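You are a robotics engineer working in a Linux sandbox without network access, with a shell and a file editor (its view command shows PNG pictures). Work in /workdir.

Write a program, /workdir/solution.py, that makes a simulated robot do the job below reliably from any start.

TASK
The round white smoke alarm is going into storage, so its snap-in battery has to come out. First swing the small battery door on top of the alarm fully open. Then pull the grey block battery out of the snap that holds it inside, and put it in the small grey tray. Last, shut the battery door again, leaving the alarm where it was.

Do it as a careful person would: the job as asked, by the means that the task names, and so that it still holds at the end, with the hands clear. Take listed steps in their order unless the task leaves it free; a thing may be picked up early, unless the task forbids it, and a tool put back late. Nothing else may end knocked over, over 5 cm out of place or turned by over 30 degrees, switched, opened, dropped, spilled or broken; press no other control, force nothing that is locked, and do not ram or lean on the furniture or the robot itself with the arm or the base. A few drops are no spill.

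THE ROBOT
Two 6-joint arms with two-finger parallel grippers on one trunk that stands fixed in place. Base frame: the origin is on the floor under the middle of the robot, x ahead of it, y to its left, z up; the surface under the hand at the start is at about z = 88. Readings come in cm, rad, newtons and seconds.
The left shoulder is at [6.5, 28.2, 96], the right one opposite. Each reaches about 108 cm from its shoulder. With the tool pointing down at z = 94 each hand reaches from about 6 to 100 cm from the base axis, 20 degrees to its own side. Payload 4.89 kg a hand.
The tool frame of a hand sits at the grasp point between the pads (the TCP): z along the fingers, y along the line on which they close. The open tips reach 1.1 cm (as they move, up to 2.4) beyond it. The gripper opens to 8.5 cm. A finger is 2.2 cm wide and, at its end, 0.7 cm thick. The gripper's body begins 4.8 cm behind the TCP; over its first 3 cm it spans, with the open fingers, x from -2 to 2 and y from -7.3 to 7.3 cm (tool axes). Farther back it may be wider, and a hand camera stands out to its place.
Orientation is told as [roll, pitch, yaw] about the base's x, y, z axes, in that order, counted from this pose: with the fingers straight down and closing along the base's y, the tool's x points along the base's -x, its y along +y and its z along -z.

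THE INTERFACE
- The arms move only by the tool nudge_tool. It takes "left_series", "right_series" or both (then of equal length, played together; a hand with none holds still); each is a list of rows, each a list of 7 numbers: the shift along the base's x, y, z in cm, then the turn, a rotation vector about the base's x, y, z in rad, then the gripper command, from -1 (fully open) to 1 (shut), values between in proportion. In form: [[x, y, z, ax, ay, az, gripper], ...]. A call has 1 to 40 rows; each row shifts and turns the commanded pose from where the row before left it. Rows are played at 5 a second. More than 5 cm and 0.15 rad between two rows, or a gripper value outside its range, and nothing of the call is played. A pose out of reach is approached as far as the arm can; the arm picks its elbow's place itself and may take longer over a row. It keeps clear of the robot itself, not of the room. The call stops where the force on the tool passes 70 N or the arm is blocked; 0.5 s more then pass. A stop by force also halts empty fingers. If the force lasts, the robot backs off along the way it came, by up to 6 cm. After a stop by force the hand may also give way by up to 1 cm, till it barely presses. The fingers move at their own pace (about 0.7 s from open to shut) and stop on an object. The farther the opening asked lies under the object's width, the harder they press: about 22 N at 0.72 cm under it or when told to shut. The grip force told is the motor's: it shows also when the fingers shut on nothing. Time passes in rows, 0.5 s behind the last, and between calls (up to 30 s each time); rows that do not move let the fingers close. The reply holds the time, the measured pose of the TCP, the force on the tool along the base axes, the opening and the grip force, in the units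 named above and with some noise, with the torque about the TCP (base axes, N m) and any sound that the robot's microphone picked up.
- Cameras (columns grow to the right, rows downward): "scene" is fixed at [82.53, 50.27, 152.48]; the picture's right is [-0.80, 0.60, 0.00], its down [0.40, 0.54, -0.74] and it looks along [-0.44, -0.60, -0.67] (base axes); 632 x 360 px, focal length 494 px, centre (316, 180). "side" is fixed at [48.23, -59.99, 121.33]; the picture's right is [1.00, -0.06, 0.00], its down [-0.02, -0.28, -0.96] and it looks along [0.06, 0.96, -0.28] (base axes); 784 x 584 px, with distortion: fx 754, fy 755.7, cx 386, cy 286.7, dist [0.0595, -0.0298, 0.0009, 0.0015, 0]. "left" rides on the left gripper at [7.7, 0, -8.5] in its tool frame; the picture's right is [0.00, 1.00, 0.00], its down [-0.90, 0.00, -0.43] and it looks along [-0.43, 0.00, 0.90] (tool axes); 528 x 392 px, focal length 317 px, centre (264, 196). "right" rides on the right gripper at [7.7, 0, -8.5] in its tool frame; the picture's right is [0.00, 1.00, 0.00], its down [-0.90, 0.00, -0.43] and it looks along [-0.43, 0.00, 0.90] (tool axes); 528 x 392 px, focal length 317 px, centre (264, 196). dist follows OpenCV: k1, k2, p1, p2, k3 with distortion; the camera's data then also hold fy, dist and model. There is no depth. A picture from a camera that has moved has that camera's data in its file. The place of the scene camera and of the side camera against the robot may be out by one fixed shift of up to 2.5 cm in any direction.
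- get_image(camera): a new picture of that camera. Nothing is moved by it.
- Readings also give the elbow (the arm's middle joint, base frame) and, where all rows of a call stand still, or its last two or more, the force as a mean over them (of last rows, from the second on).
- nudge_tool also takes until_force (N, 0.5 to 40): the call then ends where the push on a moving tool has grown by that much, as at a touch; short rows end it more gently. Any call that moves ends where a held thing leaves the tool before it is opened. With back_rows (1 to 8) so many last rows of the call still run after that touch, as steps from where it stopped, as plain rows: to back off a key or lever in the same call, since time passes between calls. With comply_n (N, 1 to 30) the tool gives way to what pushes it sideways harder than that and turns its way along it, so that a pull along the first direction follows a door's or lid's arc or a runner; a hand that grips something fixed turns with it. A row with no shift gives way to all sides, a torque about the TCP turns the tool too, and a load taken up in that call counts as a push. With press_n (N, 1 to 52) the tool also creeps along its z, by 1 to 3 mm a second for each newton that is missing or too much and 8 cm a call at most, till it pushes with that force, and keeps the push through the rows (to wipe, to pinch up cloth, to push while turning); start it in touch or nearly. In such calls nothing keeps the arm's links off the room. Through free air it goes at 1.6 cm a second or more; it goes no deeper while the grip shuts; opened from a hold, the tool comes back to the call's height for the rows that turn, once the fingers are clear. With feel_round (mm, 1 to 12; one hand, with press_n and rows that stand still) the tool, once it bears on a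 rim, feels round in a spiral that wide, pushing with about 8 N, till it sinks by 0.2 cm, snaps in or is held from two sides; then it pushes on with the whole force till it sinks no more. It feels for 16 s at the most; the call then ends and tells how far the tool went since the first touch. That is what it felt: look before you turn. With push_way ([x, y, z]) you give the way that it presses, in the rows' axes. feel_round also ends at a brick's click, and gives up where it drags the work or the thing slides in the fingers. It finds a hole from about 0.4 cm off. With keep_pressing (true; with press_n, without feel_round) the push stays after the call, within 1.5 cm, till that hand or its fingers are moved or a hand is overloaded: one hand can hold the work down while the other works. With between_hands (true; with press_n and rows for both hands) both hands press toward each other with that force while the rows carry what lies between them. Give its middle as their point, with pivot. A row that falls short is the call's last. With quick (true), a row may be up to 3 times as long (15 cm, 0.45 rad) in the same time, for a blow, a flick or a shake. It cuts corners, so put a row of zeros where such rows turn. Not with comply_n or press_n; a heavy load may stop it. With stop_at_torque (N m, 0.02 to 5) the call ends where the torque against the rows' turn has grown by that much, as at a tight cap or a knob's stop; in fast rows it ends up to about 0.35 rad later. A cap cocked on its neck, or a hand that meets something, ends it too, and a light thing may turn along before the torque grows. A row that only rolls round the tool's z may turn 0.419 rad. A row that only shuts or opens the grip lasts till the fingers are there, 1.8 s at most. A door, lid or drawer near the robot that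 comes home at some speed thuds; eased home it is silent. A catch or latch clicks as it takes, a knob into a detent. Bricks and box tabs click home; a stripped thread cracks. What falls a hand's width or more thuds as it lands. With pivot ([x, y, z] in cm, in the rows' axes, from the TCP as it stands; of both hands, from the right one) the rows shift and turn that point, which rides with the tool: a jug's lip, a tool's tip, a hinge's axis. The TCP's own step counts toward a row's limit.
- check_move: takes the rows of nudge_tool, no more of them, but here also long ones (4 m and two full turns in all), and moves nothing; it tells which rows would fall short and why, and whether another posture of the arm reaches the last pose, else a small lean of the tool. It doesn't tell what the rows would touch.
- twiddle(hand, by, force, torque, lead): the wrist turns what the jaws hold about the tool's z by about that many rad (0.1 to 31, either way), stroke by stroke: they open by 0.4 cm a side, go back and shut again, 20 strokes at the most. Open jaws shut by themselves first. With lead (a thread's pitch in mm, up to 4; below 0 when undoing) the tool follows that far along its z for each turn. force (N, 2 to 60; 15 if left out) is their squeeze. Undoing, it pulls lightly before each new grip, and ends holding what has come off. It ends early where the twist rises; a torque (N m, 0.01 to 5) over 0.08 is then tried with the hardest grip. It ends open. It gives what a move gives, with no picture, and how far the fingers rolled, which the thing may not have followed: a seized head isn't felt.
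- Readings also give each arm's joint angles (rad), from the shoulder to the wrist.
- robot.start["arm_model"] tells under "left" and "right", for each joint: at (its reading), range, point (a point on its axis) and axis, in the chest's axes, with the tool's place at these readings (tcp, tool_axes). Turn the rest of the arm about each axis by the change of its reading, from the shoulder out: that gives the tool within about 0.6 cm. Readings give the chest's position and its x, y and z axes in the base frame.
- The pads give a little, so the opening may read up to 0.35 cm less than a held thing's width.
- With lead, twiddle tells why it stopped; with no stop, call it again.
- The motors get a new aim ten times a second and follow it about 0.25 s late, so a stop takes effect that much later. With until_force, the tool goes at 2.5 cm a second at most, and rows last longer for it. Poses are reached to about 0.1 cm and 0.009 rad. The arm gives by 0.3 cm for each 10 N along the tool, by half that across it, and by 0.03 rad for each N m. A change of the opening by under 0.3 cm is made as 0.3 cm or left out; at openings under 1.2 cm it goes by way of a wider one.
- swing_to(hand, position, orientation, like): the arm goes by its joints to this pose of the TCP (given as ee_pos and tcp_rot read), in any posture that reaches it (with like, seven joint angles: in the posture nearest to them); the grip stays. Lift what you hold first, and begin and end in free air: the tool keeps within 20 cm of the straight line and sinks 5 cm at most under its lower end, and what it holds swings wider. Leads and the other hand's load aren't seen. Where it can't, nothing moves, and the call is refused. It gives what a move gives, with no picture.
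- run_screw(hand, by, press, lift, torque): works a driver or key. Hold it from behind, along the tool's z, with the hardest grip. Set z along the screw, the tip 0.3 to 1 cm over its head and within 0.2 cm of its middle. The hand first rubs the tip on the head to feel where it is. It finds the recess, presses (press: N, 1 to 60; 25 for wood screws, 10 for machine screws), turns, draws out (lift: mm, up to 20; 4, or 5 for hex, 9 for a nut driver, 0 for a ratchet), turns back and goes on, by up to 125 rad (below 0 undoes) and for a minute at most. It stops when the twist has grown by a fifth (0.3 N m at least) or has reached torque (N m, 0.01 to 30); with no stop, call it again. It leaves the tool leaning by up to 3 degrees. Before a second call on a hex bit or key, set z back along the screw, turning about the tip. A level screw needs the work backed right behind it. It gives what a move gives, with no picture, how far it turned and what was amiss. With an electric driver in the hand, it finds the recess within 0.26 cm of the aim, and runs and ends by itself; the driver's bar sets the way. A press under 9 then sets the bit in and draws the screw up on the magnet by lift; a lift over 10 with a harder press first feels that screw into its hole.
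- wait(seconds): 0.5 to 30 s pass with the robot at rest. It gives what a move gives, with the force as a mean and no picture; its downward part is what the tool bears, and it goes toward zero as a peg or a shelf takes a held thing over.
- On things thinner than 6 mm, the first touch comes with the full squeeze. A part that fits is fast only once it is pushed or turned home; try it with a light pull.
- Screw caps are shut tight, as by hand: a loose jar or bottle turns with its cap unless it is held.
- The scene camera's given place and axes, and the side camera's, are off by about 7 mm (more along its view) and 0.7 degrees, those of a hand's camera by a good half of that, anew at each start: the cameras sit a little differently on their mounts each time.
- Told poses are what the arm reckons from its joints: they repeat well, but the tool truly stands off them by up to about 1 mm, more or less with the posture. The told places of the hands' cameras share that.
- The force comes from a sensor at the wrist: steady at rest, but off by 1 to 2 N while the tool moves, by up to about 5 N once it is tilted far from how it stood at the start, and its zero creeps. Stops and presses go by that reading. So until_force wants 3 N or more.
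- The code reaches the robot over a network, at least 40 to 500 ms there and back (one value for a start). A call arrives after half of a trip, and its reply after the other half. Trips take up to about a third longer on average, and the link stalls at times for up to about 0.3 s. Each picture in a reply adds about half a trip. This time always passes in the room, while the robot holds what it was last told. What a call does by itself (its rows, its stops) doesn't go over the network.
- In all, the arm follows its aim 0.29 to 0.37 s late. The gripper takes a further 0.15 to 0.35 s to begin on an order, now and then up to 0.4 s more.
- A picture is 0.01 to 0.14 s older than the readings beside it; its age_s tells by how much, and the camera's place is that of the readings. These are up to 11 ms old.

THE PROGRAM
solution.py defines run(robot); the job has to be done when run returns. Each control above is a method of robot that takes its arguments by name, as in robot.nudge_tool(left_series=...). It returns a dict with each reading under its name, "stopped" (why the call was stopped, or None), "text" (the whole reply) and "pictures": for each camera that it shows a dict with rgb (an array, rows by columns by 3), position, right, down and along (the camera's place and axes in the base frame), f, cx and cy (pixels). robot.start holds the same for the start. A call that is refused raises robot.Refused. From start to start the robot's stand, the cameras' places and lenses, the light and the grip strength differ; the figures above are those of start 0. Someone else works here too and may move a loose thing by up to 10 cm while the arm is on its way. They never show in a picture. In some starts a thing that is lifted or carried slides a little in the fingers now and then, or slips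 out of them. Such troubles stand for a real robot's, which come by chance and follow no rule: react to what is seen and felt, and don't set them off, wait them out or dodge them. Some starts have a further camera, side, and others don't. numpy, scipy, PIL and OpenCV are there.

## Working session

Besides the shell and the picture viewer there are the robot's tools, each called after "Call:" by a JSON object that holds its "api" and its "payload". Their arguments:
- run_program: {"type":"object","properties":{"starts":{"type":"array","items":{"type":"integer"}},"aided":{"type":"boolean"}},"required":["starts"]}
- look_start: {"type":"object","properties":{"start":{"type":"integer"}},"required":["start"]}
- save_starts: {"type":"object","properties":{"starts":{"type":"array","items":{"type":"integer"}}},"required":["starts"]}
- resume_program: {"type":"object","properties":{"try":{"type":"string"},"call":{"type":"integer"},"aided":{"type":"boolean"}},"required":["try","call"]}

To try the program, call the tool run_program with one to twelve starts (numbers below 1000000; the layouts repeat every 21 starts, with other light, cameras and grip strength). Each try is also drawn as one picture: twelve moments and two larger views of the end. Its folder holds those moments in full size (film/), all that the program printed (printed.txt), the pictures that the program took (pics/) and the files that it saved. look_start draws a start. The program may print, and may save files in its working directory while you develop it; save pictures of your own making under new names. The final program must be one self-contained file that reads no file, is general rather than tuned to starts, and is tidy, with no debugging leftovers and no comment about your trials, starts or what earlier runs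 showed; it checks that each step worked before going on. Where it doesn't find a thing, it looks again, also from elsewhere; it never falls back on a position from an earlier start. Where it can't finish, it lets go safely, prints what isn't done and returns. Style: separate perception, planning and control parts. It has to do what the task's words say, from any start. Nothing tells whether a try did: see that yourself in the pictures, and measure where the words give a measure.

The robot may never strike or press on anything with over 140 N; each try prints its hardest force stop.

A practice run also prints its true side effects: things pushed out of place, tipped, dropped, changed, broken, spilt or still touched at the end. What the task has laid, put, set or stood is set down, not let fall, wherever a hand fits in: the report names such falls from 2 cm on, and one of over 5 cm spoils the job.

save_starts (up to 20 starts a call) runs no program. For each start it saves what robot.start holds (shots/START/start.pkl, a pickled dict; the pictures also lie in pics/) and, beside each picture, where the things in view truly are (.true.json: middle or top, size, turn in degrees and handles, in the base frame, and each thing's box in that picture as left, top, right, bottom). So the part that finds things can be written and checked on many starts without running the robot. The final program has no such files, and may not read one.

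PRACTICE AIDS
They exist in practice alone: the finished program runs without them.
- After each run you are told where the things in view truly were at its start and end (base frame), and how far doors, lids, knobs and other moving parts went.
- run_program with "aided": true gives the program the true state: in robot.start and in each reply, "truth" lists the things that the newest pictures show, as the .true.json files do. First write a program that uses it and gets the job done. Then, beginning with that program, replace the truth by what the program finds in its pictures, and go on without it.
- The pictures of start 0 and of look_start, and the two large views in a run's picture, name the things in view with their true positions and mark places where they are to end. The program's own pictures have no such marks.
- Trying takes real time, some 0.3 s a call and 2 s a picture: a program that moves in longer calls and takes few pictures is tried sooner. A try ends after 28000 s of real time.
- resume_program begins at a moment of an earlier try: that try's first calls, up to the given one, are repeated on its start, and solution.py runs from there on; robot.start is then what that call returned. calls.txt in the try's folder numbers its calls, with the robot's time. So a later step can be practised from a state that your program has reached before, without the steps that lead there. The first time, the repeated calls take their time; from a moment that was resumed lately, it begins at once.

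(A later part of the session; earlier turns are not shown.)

```bash
cd /workdir && c() { sed -E 's/ t=[0-9.]+//; s/stopped in row.*/STOP/; s/ gf=[0-9.]+//; s/B=None None None//' | grep -v -E 'PIC|spot_alarm' | cut -c1-200; }; echo 13; grep -E "r=\[-0.9[56]|combine" runs/013_start13/log.txt | c | head -22 | cut -c1-100; echo 14; awk '$1>=61 && $1<=104 {p=1} $1>104 && $1<999 {p=0} p' runs/013_start14/log.txt | c
```

```text
13
    combine_views P([73.01  7.03 87.94],0.0) [-0.34  0.15 -0.1 ] 0.02
    combine_views P([73.21  7.09 88.28],0.0) [-0.13  0.25  0.59] 0.04
67 left p=[71.92, 22.89, 101.37] r=[-0.963, -0.002, 0.005] F=[-0.8, 2.6, -0.9] gap=0.0 door=119.6 A=
68 left p=[72.0, 12.99, 94.22] r=[-0.964, 0.0, -0.005] F=[0.1, 3.6, -1.6] gap=0.0 door=119.6 A=[73.2
69 left p=[71.99, 13.0, 93.09] r=[-0.965, -0.002, -0.005] F=[-1.2, 1.9, 5.1] gap=0.0 door=119.7 A=[7
70 left p=[71.95, 16.24, 101.81] r=[-0.962, 0.0, -0.005] F=[-0.6, 2.3, -1.5] gap=0.0 door=119.7 A=[7
89 left p=[71.88, 23.02, 101.47] r=[-0.96, 0.004, 0.009] F=[-0.3, 2.5, -1.5] gap=0.0 door=119.8 A=[7
90 left p=[71.85, 13.05, 94.23] r=[-0.961, 0.004, 0.009] F=[-0.2, 2.6, -1.8] gap=0.0 door=119.8 A=[7
91 left p=[71.85, 12.99, 93.07] r=[-0.961, 0.002, 0.009] F=[-1.4, 2.6, 3.6] gap=0.0 door=119.8 A=[73
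92 left p=[71.83, 16.27, 101.76] r=[-0.96, 0.004, 0.009] F=[0.3, 2.4, -0.6] gap=0.0 door=119.8 A=[73
111 left p=[71.86, 23.06, 101.36] r=[-0.962, 0.002, 0.002] F=[-0.4, 2.0, -1.2] gap=0.0 door=119.9 A=
112 left p=[71.95, 13.07, 94.26] r=[-0.962, 0.002, 0.008] F=[-0.4, 2.4, -0.9] gap=0.0 door=119.9 A=[
113 left p=[71.95, 13.1, 93.07] r=[-0.96, -0.003, 0.009] F=[-0.3, 1.6, 1.5] gap=0.0 door=120.0 A=[73
114 left p=[71.9, 16.32, 101.82] r=[-0.958, -0.004, 0.009] F=[-0.8, 1.7, -1.5] gap=0.0 door=120.0 A=
133 left p=[71.91, 22.92, 101.51] r=[-0.958, -0.002, 0.004] F=[-0.1, 2.3, -1.0] gap=0.0 door=120.0 A
134 left p=[71.88, 12.92, 94.24] r=[-0.963, 0.004, 0.002] F=[0.1, 2.1, -1.7] gap=0.0 door=120.0 A=[7
135 left p=[71.93, 12.97, 93.09] r=[-0.963, 0.004, 0.002] F=[-0.7, 1.9, -0.1] gap=0.0 door=120.0 A=[
136 left p=[71.93, 12.97, 93.08] r=[-0.967, 0.002, 0.002] F=[-1.6, 1.9, 4.1] gap=0.0 door=120.0 A=[7
138 left p=[71.86, 22.91, 101.13] r=[-0.958, -0.002, 0.002] F=[-0.2, 1.6, -0.9] gap=0.0 door=120.0 A
139 left p=[71.85, 26.16, 103.5] r=[-0.96, -0.002, 0.002] F=[0.0, 2.5, -1.4] gap=0.0 door=120.0 A=[7
14
61 right p=[63.16, 7.08, 99.6] r=[0.003, -0.449, 0.0] F=[-0.3, -0.4, 0.3] gap=8.51 door=119.8 A=[68.2, 7.1, 90.5] 0.0 0 B=[70.6, 7.1, 92.1] 0.0 0  
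    fit_alarm P([68.2   7.13 88.17],0.5)
63 right p=[67.24, 7.09, 98.53] r=[0.003, -0.449, 0.008] F=[-0.7, -0.2, 0.0] gap=6.24 door=119.8 A=[68.2, 7.1, 90.5] 0.0 0 B=[70.6, 7.1, 92.1] 0.0 0  
64 right p=[69.31, 7.19, 94.05] r=[0.004, -0.45, 0.009] F=[-0.4, -0.3, 0.3] gap=6.24 door=119.8 A=[68.2, 7.1, 90.5] 0.0 0 B=[70.6, 7.1, 92.1] 0.0 0  
65 right p=[69.33, 7.21, 94.09] r=[-0.005, -0.445, 0.012] F=[-0.6, -0.1, 0.0] gap=4.93 door=119.8 A=[68.2, 7.1, 90.5] 0.0 0 B=[70.6, 7.1, 92.1] 0.0 0  
66 right p=[69.34, 7.22, 94.11] r=[-0.007, -0.447, 0.012] F=[-0.6, -0.1, 0.2] gap=4.61 door=119.8 A=[68.2, 7.2, 90.5] 1.0 0 B=[70.6, 7.2, 92.1] 1.0 0  
67 left p=[66.9, 23.01, 101.2] r=[-0.958, -0.002, 0.005] F=[1.3, 1.6, -0.9] gap=0.0 door=119.9 A=[68.2, 7.2, 90.5] 1.0 0 B=[70.6, 7.2, 92.1] 1.0 0  
68 left p=[66.96, 13.02, 94.2] r=[-0.96, 0.0, 0.005] F=[2.8, 3.0, -0.8] gap=0.0 door=119.9 A=[68.2, 7.2, 90.5] 1.0 0 B=[70.6, 7.2, 92.1] 1.0 0  
69 left p=[67.01, 12.95, 93.07] r=[-0.963, -0.002, 0.005] F=[0.9, 1.1, 4.9] gap=0.0 door=119.9 A=[68.2, 7.2, 90.5] 1.0 0 B=[70.6, 7.2, 92.1] 1.0 0  
70 left p=[66.95, 16.24, 101.73] r=[-0.962, 0.0, 0.005] F=[2.0, 1.4, -0.8] gap=0.0 door=120.0 A=[68.2, 7.2, 90.5] 1.0 0 B=[70.6, 7.2, 92.1] 1.0 0  
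71 left p=[49.99, 32.04, 120.06] r=[-0.001, 0.002, 0.002] F=[0.4, 0.0, -0.5] gap=8.48 door=120.0 A=[68.2, 7.2, 90.5] 1.0 0 B=[70.6, 7.2, 92.1] 1.0 0  
72 right p=[69.33, 7.22, 94.11] r=[-0.007, -0.447, 0.012] F=[-0.5, 0.0, -0.2] gap=6.21 door=120.0 A=[68.2, 7.2, 90.5] 1.0 0 B=[70.6, 7.2, 92.1] 1.0 0  
73 right p=[67.59, 7.2, 101.93] r=[-0.005, -0.448, 0.014] F=[-0.7, -0.3, 0.2] gap=6.21 door=120.0 A=[68.2, 7.2, 90.5] 1.0 0 B=[70.6, 7.2, 92.1] 1.0 0  
74 right p=[48.01, -21.97, 120.04] r=[-0.004, -0.005, 0.002] F=[0.1, -0.5, 0.0] gap=8.48 door=120.0 A=[68.2, 7.2, 90.5] 1.0 0 B=[70.6, 7.2, 92.1] 1.0 0  
75 right p=[62.59, -10.91, 107.37] r=[0.002, 0.298, -0.003] F=[-0.4, -0.8, -0.3] gap=8.48 door=120.0 A=[68.2, 7.2, 90.5] 1.0 0 B=[70.6, 7.2, 92.1] 1.0 0  
    spot_tray 0.99 P([ 62.   -10.81  88.14],0.1)
    spot_battery 0.58 B(P([56.36 -7.77 88.44],-2.0),(1.7, 2.6, 4.6),tray)
77 right p=[66.92, 7.16, 104.74] r=[0.002, 0.109, 0.005] F=[-0.7, -0.8, 0.0] gap=8.48 door=120.0 A=[68.2, 7.2, 90.5] 1.0 0 B=[70.6, 7.2, 92.1] 1.0 0  
    fit_alarm P([68.21  7.28 88.13],1.0)
79 right p=[69.66, 7.15, 105.15] r=[0.002, 0.227, 0.007] F=[-0.4, -0.7, 0.5] gap=8.48 door=120.0 A=[68.2, 7.2, 90.5] 1.0 0 B=[70.6, 7.2, 92.1] 1.0 0  
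    spot_battery 0.77 B(P([70.04  9.   91.34],73.2),(1.7, 2.6, 4.6),alarm)
81 right p=[69.69, 7.24, 104.97] r=[0.002, 0.227, 0.007] F=[-0.3, -0.5, -0.3] gap=8.48 door=120.0 A=[68.2, 7.2, 90.5] 1.0 0 B=[70.6, 7.2, 92.1] 1.0 0  
    spot_battery 0.77 B(P([70.12  8.75 91.34],88.1),(1.7, 2.6, 4.6),alarm)
    loose_grasp Grasp(foot=array([70.11684351,  8.74572049, 91.34041612]), tip_height=2.5999999999999996, pitch=-0.25, yaw=np.float64(-0.03231352443692259), width=1.7)
83 right p=[67.29, 8.8, 104.97] r=[0.0, -0.246, -0.035] F=[-0.4, -0.5, 0.5] gap=8.48 door=120.0 A=[68.2, 7.2, 90.5] 1.0 0 B=[70.6, 7.2, 92.1] 1.0 0  
84 right p=[68.39, 8.8, 101.05] r=[0.007, -0.248, -0.033] F=[-0.2, 0.0, 0.3] gap=3.36 door=120.0 A=[68.2, 7.2, 90.5] 1.0 0 B=[70.6, 7.2, 92.1] 1.0 0  
85 right p=[69.54, 8.81, 96.1] r=[-0.007, -0.251, -0.03] F=[-0.3, -0.3, 0.6] gap=3.36 door=120.0 A=[68.2, 7.2, 90.5] 1.0 0 B=[70.6, 7.2, 92.1] 1.0 0  
86 right p=[69.54, 8.8, 96.11] r=[-0.007, -0.251, -0.03] F=[-0.2, -0.5, 0.3] gap=2.05 door=118.5 A=[68.1, 6.7, 90.5] -1.0 0 B=[70.5, 6.7, 92.1] -1.0 0  
87 right p=[69.54, 8.81, 96.11] r=[-0.007, -0.251, -0.03] F=[-0.3, 0.0, 0.5] gap=0.19 door=118.1 A=[68.0, 6.0, 90.5] -4.0 0 B=[70.4, 5.8, 92.1] -4.0 0  
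88 left p=[49.97, 32.01, 119.98] r=[-0.001, 0.002, 0.002] F=[0.3, 0.3, 0.1] gap=8.48 door=118.1 A=[68.0, 6.0, 90.5] -4.0 0 B=[70.4, 5.8, 92.1] -4.0 0  
89 right p=[68.59, 8.87, 101.98] r=[-0.005, -0.251, -0.031] F=[-0.7, -0.3, -1.9] gap=0.19 door=120.0 A=[67.1, 6.1, 96.2] -4.0 3 B=[69.5, 5.9, 97.8] -4.0 3  
90 right p=[47.96, -21.91, 120.06] r=[0.005, 0.0, -0.004] F=[0.4, -0.3, 0.1] gap=8.51 door=119.4 A=[66.0, 3.5, 90.5] -8.0 0 B=[68.3, 3.2, 92.1] -8.0 0  
91 right p=[62.57, -10.82, 107.38] r=[-0.004, 0.297, -0.003] F=[-0.5, -0.6, 0.0] gap=8.51 door=119.4 A=[66.0, 3.5, 90.5] -8.0 0 B=[68.3, 3.2, 92.1] -8.0 0  
    spot_tray 0.99 P([ 62.   -10.87  88.14],0.1)
    spot_battery 0.58 B(P([ 56.87 -14.12  88.44],-84.1),(1.7, 2.6, 4.6),tray)
93 right p=[66.9, 7.28, 104.73] r=[0.002, 0.106, 0.026] F=[-0.3, -0.5, 0.1] gap=8.51 door=119.4 A=[66.0, 3.5, 90.5] -8.0 0 B=[68.3, 3.2, 92.1] -8.0 0  
    fit_alarm P([65.98  3.55 88.07],-7.7)
95 right p=[64.62, 3.66, 104.71] r=[-0.004, 0.098, -0.136] F=[-0.3, -0.4, 0.3] gap=8.51 door=119.4 A=[66.0, 3.5, 90.5] -8.0 0 B=[68.3, 3.2, 92.1] -8.0 0  
    fit_alarm P([65.96  3.58 88.12],-7.7)
97 right p=[69.23, 7.37, 105.22] r=[0.002, 0.243, -0.04] F=[-0.7, -0.7, 0.2] gap=8.51 door=119.4 A=[66.0, 3.5, 90.5] -8.0 0 B=[68.3, 3.2, 92.1] -8.0 0  
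    spot_battery 0.85 B(P([69.22  3.71 91.34],-8.8),(1.7, 4.6, 2.6),alarm)
99 right p=[70.85, 3.71, 102.71] r=[-0.004, 0.298, -0.004] F=[-0.5, -0.5, 0.1] gap=8.51 door=119.4 A=[66.0, 3.5, 90.5] -8.0 0 B=[68.3, 3.2, 92.1] -8.0 0  
    spot_battery 0.87 B(P([69.13  3.39 91.34],-6.7),(1.7, 4.6, 2.6),alarm)
    loose_grasp Grasp(foot=array([69.13356351,  3.38875302, 91.34041612]), tip_height=0.6000000000000001, pitch=0.0, yaw=np.float64(-0.11719038195790965), width=4.6)
101 right p=[69.17, 3.39, 103.16] r=[0.002, 0.004, -0.11] F=[-0.2, -0.4, 0.1] gap=8.51 door=119.4 A=[66.0, 3.5, 90.5] -8.0 0 B=[68.3, 3.2, 92.1] -8.0 0  
102 right p=[69.12, 3.33, 99.15] r=[-0.002, -0.003, -0.122] F=[-0.4, -0.3, 0.6] gap=6.24 door=119.4 A=[66.0, 3.5, 90.5] -8.0 0 B=[68.3, 3.2, 92.1] -8.0 0  
103 right p=[69.16, 3.31, 99.03] r=[-0.005, -0.003, -0.122] F=[0.0, 0.1, 2.0] gap=6.24 door=119.8 A=[66.0, 3.5, 90.5] -8.0 0 B=[68.3, 3.2, 92.1] -8.0 0  STOP
104 left p=[49.95, 32.0, 119.96] r=[-0.001, 0.002, 0.002] F=[0.5, -0.1, -0.3] gap=8.48 door=119.8 A=[66.0, 3.5, 90.5] -8.0 0 B=[68.3, 3.2, 92.1] -8.0 0  
```

```bash
cd /workdir && cat dev/build.sh && wc -l dev/p*.py && cat dev/p1_head.py dev/p2_perc.py
```

```text
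#!/bin/bash
cd /workdir/dev
cat p1_head.py p2_perc.py p3_plan.py p4_ctrl.py > final.py
cat final.py "$@" > ../solution.py
python -c "import ast;ast.parse(open('/workdir/solution.py').read())"
   86 dev/p1_head.py
  293 dev/p2_perc.py
  173 dev/p3_plan.py
  392 dev/p4_ctrl.py
  379 dev/perc.py
    3 dev/plan1.py
 1326 total
"""Open a smoke alarm's battery door, move the battery to the tray and shut the door again.

The left hand works the door and holds the alarm down; the right hand moves the battery.
Lengths are in cm, angles in rad, forces in N.
"""
import itertools
import math
from dataclasses import dataclass

import cv2
import numpy as np
from scipy.optimize import least_squares
from scipy.spatial.transform import Rotation

# ======================================================================================
# Shapes
# ======================================================================================

UP = np.array([0.0, 0.0, 1.0])
WORK_MIDDLE, WORK_REACH = np.array([65.0, 0.0, 88.0]), 35.0

# The alarm's frame has its origin under the alarm's middle and x toward the door's hinge.
FOOT_RADIUS, TOP_RADIUS, TOP_Z = 6.6, 5.9, 3.2
SLOT_ENDS_X, SLOT_YS, SLOT_WIDTH = (-4.6, -2.4), -1.0 + 0.8 * np.arange(6), 0.3
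SLOTS_MIDDLE = np.array([-3.5, 1.0, TOP_Z + 0.05])
LAMP_XY, LAMP_RADIUS = (-0.5, 2.5), 0.45
KEY_XY, KEY_RADIUS, KEY_TOP_Z = (-1.2, -3.4), 1.1, 4.0
SEAT = np.array([2.4, 0.0, TOP_Z])
HINGE = np.array([4.2, 0.0, 5.2])
HINGE_WALL_LOW, HINGE_WALL_HIGH = np.array([3.9, -2.8, TOP_Z]), np.array([4.5, 2.8, 5.2])

# The door is a hood over the battery; this is its box, from the hinge, when it is shut.
HOOD_LOW, HOOD_HIGH = np.array([-3.5, -3.07, -1.97]), np.array([-0.25, 3.07, 0.13])
DOOR_WIDTH, DOOR_OPEN = 6.2, math.radians(120)

BATTERY_FLAT = (2.6, 4.6, 1.7)
BATTERY_WAYS_TO_LIE = (BATTERY_FLAT, (1.7, 4.6, 2.6), (1.7, 2.6, 4.6))
TRAY_HALF, TRAY_HEIGHT, TRAY_WALL = np.array([6.5, 4.5]), 3.0, 0.3

FULL_GAP, FINGER_WIDTH, FINGER_THICKNESS = 8.5, 2.2, 0.7
CAMERA_IN_TOOL, CAMERA_SIGHT = np.array([7.7, 0.0, -8.5]), np.array([-0.43, 0.0, 0.903])
TOOL_DOWN = np.diag([-1.0, 1.0, -1.0])


def turn(axes, angles):
    """Rotation matrix for turns about fixed axes, such as turn('y', 0.3)."""
    return Rotation.from_euler(axes, angles).as_matrix()


def wrap(angle, period=2 * math.pi):
    return (angle + period / 2) % period - period / 2


def box_edges(low, high):
    corners = np.array(list(itertools.product(*zip(low, high))), float)
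    return [(a, b) for a, b in itertools.combinations(corners, 2) if (a == b).sum() == 2]


@dataclass(frozen=True)
class Place:
    """Where an upright thing stands: the middle of its foot and its turn about the vertical."""
    origin: np.ndarray
    yaw: float

    def world(self, points):
        return np.asarray(points, float) @ turn("z", self.yaw).T + self.origin

    def local(self, points):
        return (np.asarray(points, float) - self.origin) @ turn("z", self.yaw)

    def distance(self, points):
        """Level distance of points from the thing's middle."""
        return np.linalg.norm((points - self.origin)[..., :2], axis=-1)

    def agrees_with(self, other, shift, angle):
        return self.distance(other.origin) < shift and abs(wrap(self.yaw - other.yaw)) < angle


@dataclass(frozen=True)
class Battery:
    """The battery as it lies: its place, its extent along that place's axes, and on what."""
    place: Place
    size: tuple
    ground: str


# ======================================================================================
# Perception
# ======================================================================================

class Picture:
    """A picture with its camera. It keeps two maps: log brightness ('light') and the log ratio
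    of red to blue ('warmth'), in which grey things stand out from wood in sun and shade."""

    def __init__(self, data, mount_error=(0.0, 0.0, 0.0), finger_gap=None):
        self.axes = np.array([data["right"], data["down"], data["along"]], float)
        self.position = np.array(data["position"], float) + np.array(mount_error) @ self.axes
        self.focal = np.array([data["f"], data.get("fy", data["f"])], float)
        self.centre = np.array([data["cx"], data["cy"]], float) - 0.5
        self.distortion = data.get("dist")
        rgb = np.asarray(data["rgb"], np.float32) + 8.0
        soft = cv2.GaussianBlur(rgb, (0, 0), 1.0)
        self.light = np.log(cv2.GaussianBlur(rgb.mean(axis=2), (0, 0), 0.6))
        self.warmth = np.log(soft[..., 0] / soft[..., 2])
        if finger_gap is not None:
            self._hide_fingers(finger_gap)

    def _hide_fingers(self, gap):
        rows, columns = np.indices(self.light.shape)
        x = (columns - self.centre[0]) / self.focal[0]
        y = (rows - self.centre[1]) / self.focal[1]
        hidden = (y > 0.14) & (np.abs(x) > 0.31) if gap > FULL_GAP - 0.3 else y > 0.09
        self.light[hidden] = self.warmth[hidden] = np.nan

    def project(self, points):
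        """Pixels of points; not a number for those far outside the field of view."""
        seen = (points - self.position) @ self.axes.T
        flat = seen[..., :2] / np.maximum(seen[..., 2:], 1e-3)
        flat = np.where((np.abs(flat) > 1.5).any(axis=-1, keepdims=True), np.nan, flat)
        if self.distortion is not None:
            k1, k2, p1, p2, k3 = self.distortion[:5]
            x, y = flat[..., 0], flat[..., 1]
            r2 = x * x + y * y
            gain = 1 + r2 * (k1 + r2 * (k2 + r2 * k3))
            flat = np.stack([x * gain + 2 * p1 * x * y + p2 * (r2 + 2 * x * x),
                             y * gain + 2 * p2 * x * y + p1 * (r2 + 2 * y * y)], axis=-1)
        return flat * self.focal + self.centre

    def shows(self, points):
        return np.isfinite(self.sample(self.light, self.project(points)[None])[0])

    def slide_to_height(self, points, z):
        """The points at height z that the camera sees in the same directions."""
        rays = points - self.position
        return self.position + rays * (z - self.position[2]) / rays[..., 2:]

    @staticmethod
    def sample(image, pixels):
        """Values of a map at a two-dimensional array of pixels; not a number where unseen."""
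        pixels = np.nan_to_num(pixels, nan=-9.0).astype(np.float32)
        return cv2.remap(image, pixels, None, cv2.INTER_LINEAR,
                         borderMode=cv2.BORDER_CONSTANT, borderValue=float("nan"))

    def plan_view(self, image, middle, reach, cell):
        """A map laid onto the level plane through middle, and the point of each cell."""
        x, y = square_grid(reach, cell)
        points = np.stack([x, y, np.zeros_like(x)], axis=-1) + middle
        return self.sample(image, self.project(points)), points


def square_grid(reach, cell, yaw=0.0):
    """Coordinates of the cells of a square about the origin, in axes turned by yaw."""
    steps = cell * np.arange(-round(reach / cell), round(reach / cell) + 1)
    x, y = np.meshgrid(steps, steps, indexing="ij")
    return x * math.cos(yaw) + y * math.sin(yaw), y * math.cos(yaw) - x * math.sin(yaw)


def correlate(image, kernel):
    return cv2.filter2D(image.astype(np.float32), -1, kernel.astype(np.float32),
                        borderType=cv2.BORDER_CONSTANT)


def alarm_face(yaw, cell):
    """Log brightness of the alarm's top from above, and the part that the door never hides."""
    x, y = square_grid(TOP_RADIUS + 0.9, cell / 3, yaw)
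    radius = np.hypot(x, y)
    face = np.where(radius < TOP_RADIUS, 0.0, -0.3)
    across = np.abs(y[..., None] - SLOT_YS).min(axis=-1)
    face[(across < SLOT_WIDTH / 2 + 0.02) & (x > SLOT_ENDS_X[0]) & (x < SLOT_ENDS_X[1])] = -1.3
    face[np.hypot(x - LAMP_XY[0], y - LAMP_XY[1]) < LAMP_RADIUS] = -0.8
    face[np.hypot(x - KEY_XY[0], y - KEY_XY[1]) < KEY_RADIUS] = -0.5
    mask = (radius < TOP_RADIUS + 0.9) & (x < 0.0)
    inner = slice(len(x) // 2 % 3, None, 3)
    return cv2.GaussianBlur(face, (0, 0), 2.0)[inner, inner], mask[inner, inner]


def mean_around(plan, kernel):
    """Weighted mean of the seen cells of a plan view round each cell."""
    share = correlate(np.isfinite(plan), kernel / kernel.sum())
    return correlate(np.nan_to_num(plan), kernel / kernel.sum()) / np.maximum(share, 1e-3)


def fine_detail(plan, cell):
    """A plan view without what varies slowly, such as shadows; zero where it is unseen."""
    radius = np.hypot(*square_grid(2.5, cell))
    fine, broad = (mean_around(plan, np.exp(-0.5 * (radius / s) ** 2)) for s in (cell / 2, 1.0))
    return np.where(np.isfinite(plan), fine - broad, 0.0)


def spot_alarm(picture, near, reach, cell=0.15):
    """Rough place of the alarm within reach of a point on the bench: (likeness, place).
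    The pattern of its top is matched, and counts for more where it lies on a grey disc."""
    area = (near + TOP_Z * UP, reach + FOOT_RADIUS, cell)
    warmth, points = picture.plan_view(picture.warmth, *area)
    radius = np.hypot(*square_grid(FOOT_RADIUS + 3, cell))
    greyness = (mean_around(warmth, np.abs(radius - FOOT_RADIUS - 2) < 1)
                - mean_around(warmth, radius < TOP_RADIUS - 1))
    credit = np.interp(greyness, [0.0, 0.2], [0.6, 1.0])
    plan = fine_detail(picture.plan_view(picture.light, *area)[0], cell)
    best = (0.0, None)
    for yaw in np.radians(np.arange(0, 360, 8)):
        face, mask = alarm_face(yaw, cell)
        face, weight = fine_detail(face, cell), mask / mask.sum()
        likeness = credit * correlate(plan, face * weight) / np.sqrt(
            (correlate(plan ** 2, weight) + 0.002) * (face ** 2 * weight).sum())
        peak = np.unravel_index(likeness.argmax(), likeness.shape)
        if likeness[peak] > best[0]:
            best = (float(likeness[peak]), Place(points[peak] - TOP_Z * UP, wrap(yaw)))
    return best


def slot_edges():
    """Points on the edges of the alarm's slots, and their normals from dark to bright."""
    edges = []
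    for y, side in itertools.product(SLOT_YS, (-1, 1)):
        for x in np.linspace(SLOT_ENDS_X[0] + 0.3, SLOT_ENDS_X[1] - 0.3, 7):
            edges.append([[x, y + side * SLOT_WIDTH / 2, SLOTS_MIDDLE[2]], [0, side, 0]])
        edges.append([[SLOT_ENDS_X[side > 0], y, SLOTS_MIDDLE[2]], [side, 0, 0]])
    return np.array(edges, float).transpose(1, 0, 2)


def fit_alarm(picture, place):
    """Exact place of the alarm, its height included, from its slots; None if they don't fit."""
    points, normals = slot_edges()
    steps = np.linspace(-0.3, 0.3, 31)
    between = (steps[1:] + steps[:-1]) / 2
    for _ in range(3):
        lines = place.world(points[:, None] + normals[:, None] * steps[:, None])
        rise = np.diff(np.exp(picture.sample(picture.light, picture.project(lines))), axis=1)
        if np.isnan(rise).any():
            return None
        weight = np.maximum(rise - 0.4 * rise.max(axis=1, keepdims=True), 0.0) + 1e-9
        found = place.world(points + normals * (weight @ between / weight.sum(axis=1))[:, None])

        def misfit(p):
            on_top = picture.slide_to_height(found, p[2] + SLOTS_MIDDLE[2])
            return ((Place(p[:3], p[3]).local(on_top) - points) * normals).sum(axis=1) - p[4]

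        fit = least_squares(misfit, [*place.origin, place.yaw, 0.0], loss="soft_l1", f_scale=0.02)
        place = Place(fit.x[:3], fit.x[3])
    return place if np.percentile(np.abs(fit.fun), 80) < 0.04 else None


def settle_on_bench(picture, place, bench_z):
    """The alarm's place moved along the line of sight to the known height of the bench."""
    slots = place.world(SLOTS_MIDDLE)
    shift = picture.slide_to_height(slots, bench_z + SLOTS_MIDDLE[2]) - slots
    return Place(place.origin + shift, place.yaw)


def combine_views(pictures, places):
    """From views of the alarm from several sides: its place, the error of the camera's mount
    (in the camera's axes) and the largest disagreement that is left between the views."""
    yaw = places[0].yaw + np.mean([wrap(place.yaw - places[0].yaw) for place in places])
    slots = np.concatenate([place.world(SLOTS_MIDDLE) for place in places])
    views = np.vstack([np.hstack([np.eye(3), -picture.axes.T]) for picture in pictures])
    small_error = np.hstack([np.zeros((3, 3)), 0.12 * np.eye(3)])
    solution = np.linalg.lstsq(np.vstack([views, small_error]), [*slots, 0, 0, 0], rcond=None)[0]
    place = Place(solution[:3] - turn("z", yaw) @ SLOTS_MIDDLE, yaw)
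    return place, solution[3:], float(np.abs(views @ solution - slots).max())


def door_edge_support(picture, alarm, angle):
    """How clearly the picture shows the hood's visible edges with the door at this angle."""
    swing = turn("y", angle)
    eye = (alarm.local(picture.position) - HINGE) @ swing
    support = length = 0.0
    for a, b in box_edges(HOOD_LOW, HOOD_HIGH):
        faces_camera = (a == b) & np.where(a == HOOD_LOW, eye < a, eye > a)
        along_hinge = a[0] == b[0] == HOOD_HIGH[0] and a[1] != b[1]
        if along_hinge or not faces_camera.any():
            continue
        line = picture.project(alarm.world(HINGE + np.linspace(a, b, 24)[2:-2] @ swing.T))
        span = np.linalg.norm(line[-1] - line[0])
        if not span > 3:
            continue
        normal = (line[-1] - line[0])[::-1] * [1, -1] / span
        pixels = line[:, None] + np.array([-1.3, 1.3])[:, None] * normal
        step = np.hypot(*(gain * np.median(np.diff(picture.sample(image, pixels)))
                          for image, gain in ((picture.light, 1), (picture.warmth, 2))))
        length += span
        if np.isfinite(step):
            support += span * step / (step + 0.1)
    return support / max(length, 1.0)


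def measure_door(from_side, from_front):
    """The door's angle from two pairs of a picture and the alarm's place in it: roughly from
    both, then finely from the side."""
    angles = np.radians(np.arange(-2, 125, 1.0))
    side, front = (np.array([door_edge_support(*sighting, angle) for angle in angles])
                   for sighting in (from_side, from_front))
    close = np.abs(angles - angles[np.argmax(side + front)]) < math.radians(8)
    return float(np.clip(angles[np.argmax(side * close)], 0.0, DOOR_OPEN))


def outline_support(picture, image, size, floor_z, poses, width, step):
    """For boxes standing at poses (rows of x, y, yaw): the share of each one's outline across
    which a map rises outward by step. The map is read width pixels to either side."""
    half = np.array(size) / 2
    middles = np.column_stack([poses[:, :2], np.full(len(poses), floor_z + half[2])])
    axes = Rotation.from_rotvec(poses[:, 2:] * UP).as_matrix()
    eyes = np.einsum("nji,nj->ni", axes, picture.position - middles)
    centres = picture.project(middles)
    shares = np.linspace(0.1, 0.9, 6 if width > 4 else 14)[:, None]
    support, seen, length = np.zeros((3, len(poses)))
    for a, b in box_edges(-half, half):
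        on_outline = ((eyes * np.sign(a) > half) & (a == b)).sum(axis=1) == 1
        start, end = (picture.project(middles + axes @ corner)[on_outline] for corner in (a, b))
        if not len(start):
            continue
        span = np.linalg.norm(end - start, axis=1) + 1e-6
        outward = (end - start)[:, ::-1] * [1, -1] / span[:, None]
        outward *= width * np.sign((outward * (start - centres[on_outline])).sum(axis=1))[:, None]
        line = start[:, None] + shares * (end - start)[:, None]
        rise = (picture.sample(image, line + outward[:, None])
                - picture.sample(image, line - outward[:, None]))
        support[on_outline] += span * np.tanh(np.nan_to_num(rise) / step).mean(axis=1)
        seen[on_outline] += span * np.isfinite(rise).mean(axis=1)
        length[on_outline] += span
    return np.nan_to_num(support / np.maximum(seen, 0.7 * length + 1e-6))


def find_box(picture, image, step, size, near, reach, allowed=None):
    """A box of this size over which a map is low. It stands at the height of near, within reach
    of it and where allowed(points) holds. Gives (support of its outline, place)."""
    cell, yaw_cell = min(size[:2]) / 6, math.pi / 14
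    x, y = square_grid(reach, cell)
    spots = np.stack([x, y, 0 * x], axis=-1)[np.hypot(x, y) <= reach] + near
    spots = spots[picture.shows(spots)]
    if allowed is not None:
        spots = spots[allowed(spots)]
    if not len(spots):
        return 0.0, None
    poses = np.array([[*spot[:2], yaw] for spot in spots for yaw in np.arange(14) * yaw_cell])
    around = np.array(list(itertools.product((-1, 0, 1), repeat=3))) * [cell, cell, yaw_cell]
    pixel = np.linalg.norm(near - picture.position) / picture.focal[0]
    for fineness in 0.6 ** np.arange(7):
        width = max(fineness * cell / pixel, 2.5)
        soft = cv2.GaussianBlur(image, (0, 0), width / 4)
        support = np.concatenate([outline_support(picture, soft, size, near[2], part, width, step)
                                  for part in np.array_split(poses, len(poses) // 9000 + 1)])
        best = poses[np.argsort(-support)[:max(round(150 * fineness ** 2), 3)]]
        poses = (best[:, None] + 0.6 * fineness * around).reshape(-1, 3)
    return float(support.max()), Place(np.array([*best[0, :2], near[2]]), wrap(best[0, 2], math.pi))


def spot_tray(picture, near, reach):
    """The tray, by its rim, within reach of a point on the bench: (support, place)."""
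    under_rim = (TRAY_HEIGHT - TRAY_WALL) * UP
    support, rim = find_box(picture, picture.warmth, 0.08, (*2 * TRAY_HALF, TRAY_WALL),
                            near + under_rim, reach)
    return support, rim and Place(rim.origin - under_rim, rim.yaw)


def spot_battery(picture, alarm, tray, near, reach):
    """The battery in the tray, on the alarm or on the bench near a point: (support, battery)."""
    def beyond_tray(points):
        return (np.abs(tray.local(points)[:, :2]) - TRAY_HALF).max(axis=1)

    def on_alarm(points):
        off_key = np.linalg.norm(alarm.local(points)[:, :2] - KEY_XY, axis=1) > KEY_RADIUS + 0.4
        return (alarm.distance(points) < TOP_RADIUS) & off_key

    def on_bench(points):
        return (alarm.distance(points) > FOOT_RADIUS + 0.5) & (beyond_tray(points) > 0.5)

    grounds = (("tray", TRAY_WALL, picture.warmth, 0.06, lambda points: beyond_tray(points) < -0.8),
               ("alarm", TOP_Z, picture.warmth + 0.4 * picture.light, 0.1, on_alarm),
               ("bench", 0.0, picture.warmth, 0.15, on_bench))
    best = (0.0, None)
    for (ground, height, *look, allowed), size in itertools.product(grounds, BATTERY_WAYS_TO_LIE):
        middle = np.array([*near[:2], alarm.origin[2] + height])
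        support, place = find_box(picture, *look, size, middle, reach, allowed)
        if support > best[0]:
            best = (support, Battery(place, size, ground))
    return best
```

```bash
cd /workdir && cat dev/p3_plan.py
```

```text
# ======================================================================================
# Planning
# ======================================================================================

DOOR_PAD_SPOT = np.array([-2.4, 0.0, -0.5])  # from the hinge, with the door shut
DOOR_STROKE, DOOR_TOLERANCE, DOOR_LEAN = math.radians(43), math.radians(3.5), -0.6
SEAT_LEAN, HOLD_DOWN_LEAN = -0.45, -0.96
CARRY_HEIGHT = 5.9  # of the fingertips: clear of the test key and the tray's rim, and no higher
GRIP_MARGIN = 1.6


@dataclass(frozen=True)
class Pose:
    """Place and axes of a hand's grasp point."""
    position: np.ndarray
    axes: np.ndarray

    def shifted(self, shift):
        return Pose(self.position + shift, self.axes)

    def drawn_back(self, distance):
        return self.shifted(-distance * self.axes[:, 2])

    def within(self, place):
        """This pose, given in a thing's own frame, in the base frame."""
        return Pose(place.world(self.position), turn("z", place.yaw) @ self.axes)


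def tool_axes(pitch=0.0, yaw=0.0, roll=0.0):
    return turn("xyz", [roll, pitch, yaw]) @ TOOL_DOWN


PARKED = {"left": Pose(np.array([50.0, 32.0, 120.0]), TOOL_DOWN),
          "right": Pose(np.array([48.0, -22.0, 120.0]), TOOL_DOWN)}


def tip_reach(gap):
    """How far the fingertips stand beyond the grasp point at this opening."""
    return float(np.interp(gap, [0.0, 4.6, 6.2, FULL_GAP], [2.4, 2.2, 1.9, 1.1]))


def tips_at(point, axes, gap):
    return Pose(np.asarray(point, float), axes).drawn_back(tip_reach(gap))


def view_of(target, distance, pitch, yaw):
    """The pose in which the hand's camera has the target in the middle of its picture."""
    axes = tool_axes(pitch, yaw)
    return Pose(target - axes @ (distance * CAMERA_SIGHT + CAMERA_IN_TOOL), axes)


def bench_views():
    """High views that between them cover the working area."""
    spots = ((0, 0), (-8, 20), (-8, -20), (15, -15), (15, 15), (-15, 0))
    return [view_of(WORK_MIDDLE + [x, y, 0], 48, 0.2, 0.0) for x, y in spots]


@dataclass(frozen=True)
class Grasp:
    """A way of holding the battery, with the fingertips this high over its foot."""
    foot: np.ndarray
    tip_height: float
    pitch: float
    yaw: float
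    width: float

    def pose(self, foot, yaw):
        """The hand's pose with the battery's foot at this point, lying as when it was taken."""
        return tips_at(foot + self.tip_height * UP, tool_axes(self.pitch, yaw), self.width)

    @property
    def pick(self):
        return self.pose(self.foot, self.yaw)


def door_strokes(alarm, start, end):
    """Arcs about the hinge that take the door from one angle to another, a new grip for each.
    The hand leans away from the hinge at the lower end of each, so that it stays within reach."""
    stops = np.linspace(start, end, max(math.ceil(abs(end - start) / DOOR_STROKE), 1) + 1)
    strokes = []
    for first, last in zip(stops, stops[1:]):
        stroke = []
        for angle in np.linspace(first, last, 9):
            axes = tool_axes(DOOR_LEAN + angle - min(first, last))
            pads = Pose(HINGE + turn("y", angle) @ DOOR_PAD_SPOT, axes)
            stroke.append(pads.drawn_back(tip_reach(DOOR_WIDTH) - 0.5).within(alarm))
        strokes.append(stroke)
    return strokes


def door_press(alarm):
    """Shut fingertips on the front part of the shut door."""
    return tips_at(HINGE + [-2.6, 0.0, HOOD_HIGH[2]], TOOL_DOWN, 0.0).within(alarm)


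def hold_down(alarm):
    """Shut fingertips on the alarm's top, on the side away from the test key, and the way there."""
    axes = tool_axes(roll=HOLD_DOWN_LEAN)
    touch = tips_at([-1.2, 4.3, TOP_Z], axes, 0.0).shifted(-FINGER_THICKNESS * axes[:, 1])
    way = [touch.shifted(offset).within(alarm) for offset in ([0, 10, 8], [0, 2, 1.6], [0, 0, 0.8])]
    return touch.within(alarm), way


def seat_grasp(alarm):
    """The seated battery by its ends, with the hand leaning away from the open door."""
    return Grasp(alarm.world(SEAT - [0.3, 0, 0]), 0.75, SEAT_LEAN, alarm.yaw, BATTERY_FLAT[1])


def is_seated(battery, alarm):
    seat = Place(alarm.world(SEAT), alarm.yaw)
    along_seat = abs(wrap(battery.place.yaw - seat.yaw, math.pi)) < 0.2
    return battery.ground == "alarm" and along_seat and seat.distance(battery.place.origin) < 0.7


def box_distance(points, low, high):
    beyond = np.maximum(low - points, points - high)
    return np.linalg.norm(np.maximum(beyond, 0), axis=1) + np.minimum(beyond.max(axis=1), 0)


def clearance(points, alarm, tray):
    """Least distance of the points from the tray and from the alarm with its door open."""
    local = alarm.local(points)
    radius = np.interp(local[:, 2], [0.0, TOP_Z], [FOOT_RADIUS, TOP_RADIUS])
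    from_key = np.linalg.norm(local[:, :2] - KEY_XY, axis=1)
    return float(np.min([
        np.maximum(alarm.distance(points) - radius, local[:, 2] - TOP_Z + 0.4),
        np.maximum(from_key - KEY_RADIUS, local[:, 2] - KEY_TOP_Z),
        box_distance(local, HINGE_WALL_LOW, HINGE_WALL_HIGH),
        box_distance((local - HINGE) @ turn("y", DOOR_OPEN), HOOD_LOW, HOOD_HIGH),
        box_distance(tray.local(points), np.append(-TRAY_HALF, 0), np.append(TRAY_HALF, TRAY_HEIGHT)),
    ]))


def hand_points(pose, gap):
    """Points on the fingers, the gripper's body and the camera at this opening."""
    tip, outer = tip_reach(gap), gap / 2 + FINGER_THICKNESS
    points = [CAMERA_IN_TOOL + [x, y, 2.0] for x in (-2, 2) for y in (-2.5, 2.5)]
    for z in np.arange(tip, -8.0, -0.5):
        half_span = np.interp(z, [-4.8, tip - 3.0], [7.3, outer])
        half_width = np.interp(z, [-4.8, tip - 3.0], [2.0, FINGER_WIDTH / 2])
        points += [[x, side * y, z] for x in (-half_width, 0, half_width) for side in (-1, 1)
                   for y in np.linspace(gap / 2, half_span, 3)]
    return np.array(points) @ pose.axes.T + pose.position


def loose_grasp(battery, alarm, tray):
    """The plainest grasp of a loose battery that keeps the hand clear of the alarm and the tray."""
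    def merit(grasp):
        room = clearance(hand_points(grasp.pick, grasp.width + GRIP_MARGIN), alarm, tray)
        return min(room, 1.0) - 0.2 * abs(grasp.pitch) - 0.1 * abs(grasp.yaw) - 0.02 * grasp.width

    grasps = []
    for quarter, pitch in itertools.product(range(4), (0.0, -0.25, -0.45, 0.25)):
        yaw = wrap(battery.place.yaw + quarter * math.pi / 2)
        tip_height = max(0.3 + FINGER_WIDTH / 2 * abs(math.sin(pitch)), battery.size[2] - 2.0)
        if abs(yaw) < 2.2:
            grasps.append(Grasp(battery.place.origin, tip_height, pitch, yaw,
                                battery.size[1 - quarter % 2]))
    return max(grasps, key=merit)


def placing_yaw(tray):
    """The hand's turn at which the fingers open along the tray's length."""
    return 0.5 + wrap(tray.yaw + math.pi / 2 - 0.5, math.pi)


def tray_views_while_carrying(tray, gap):
    """Poses in which the camera looks straight down on the tray past the held battery."""
    frame = Place(tray.origin, placing_yaw(tray))
    spots = ([6.2, 0, CARRY_HEIGHT], [8, 0, 15], [10, 0, 27])
    return [tips_at(spot, tool_axes(0.45), gap).within(frame) for spot in spots]
```

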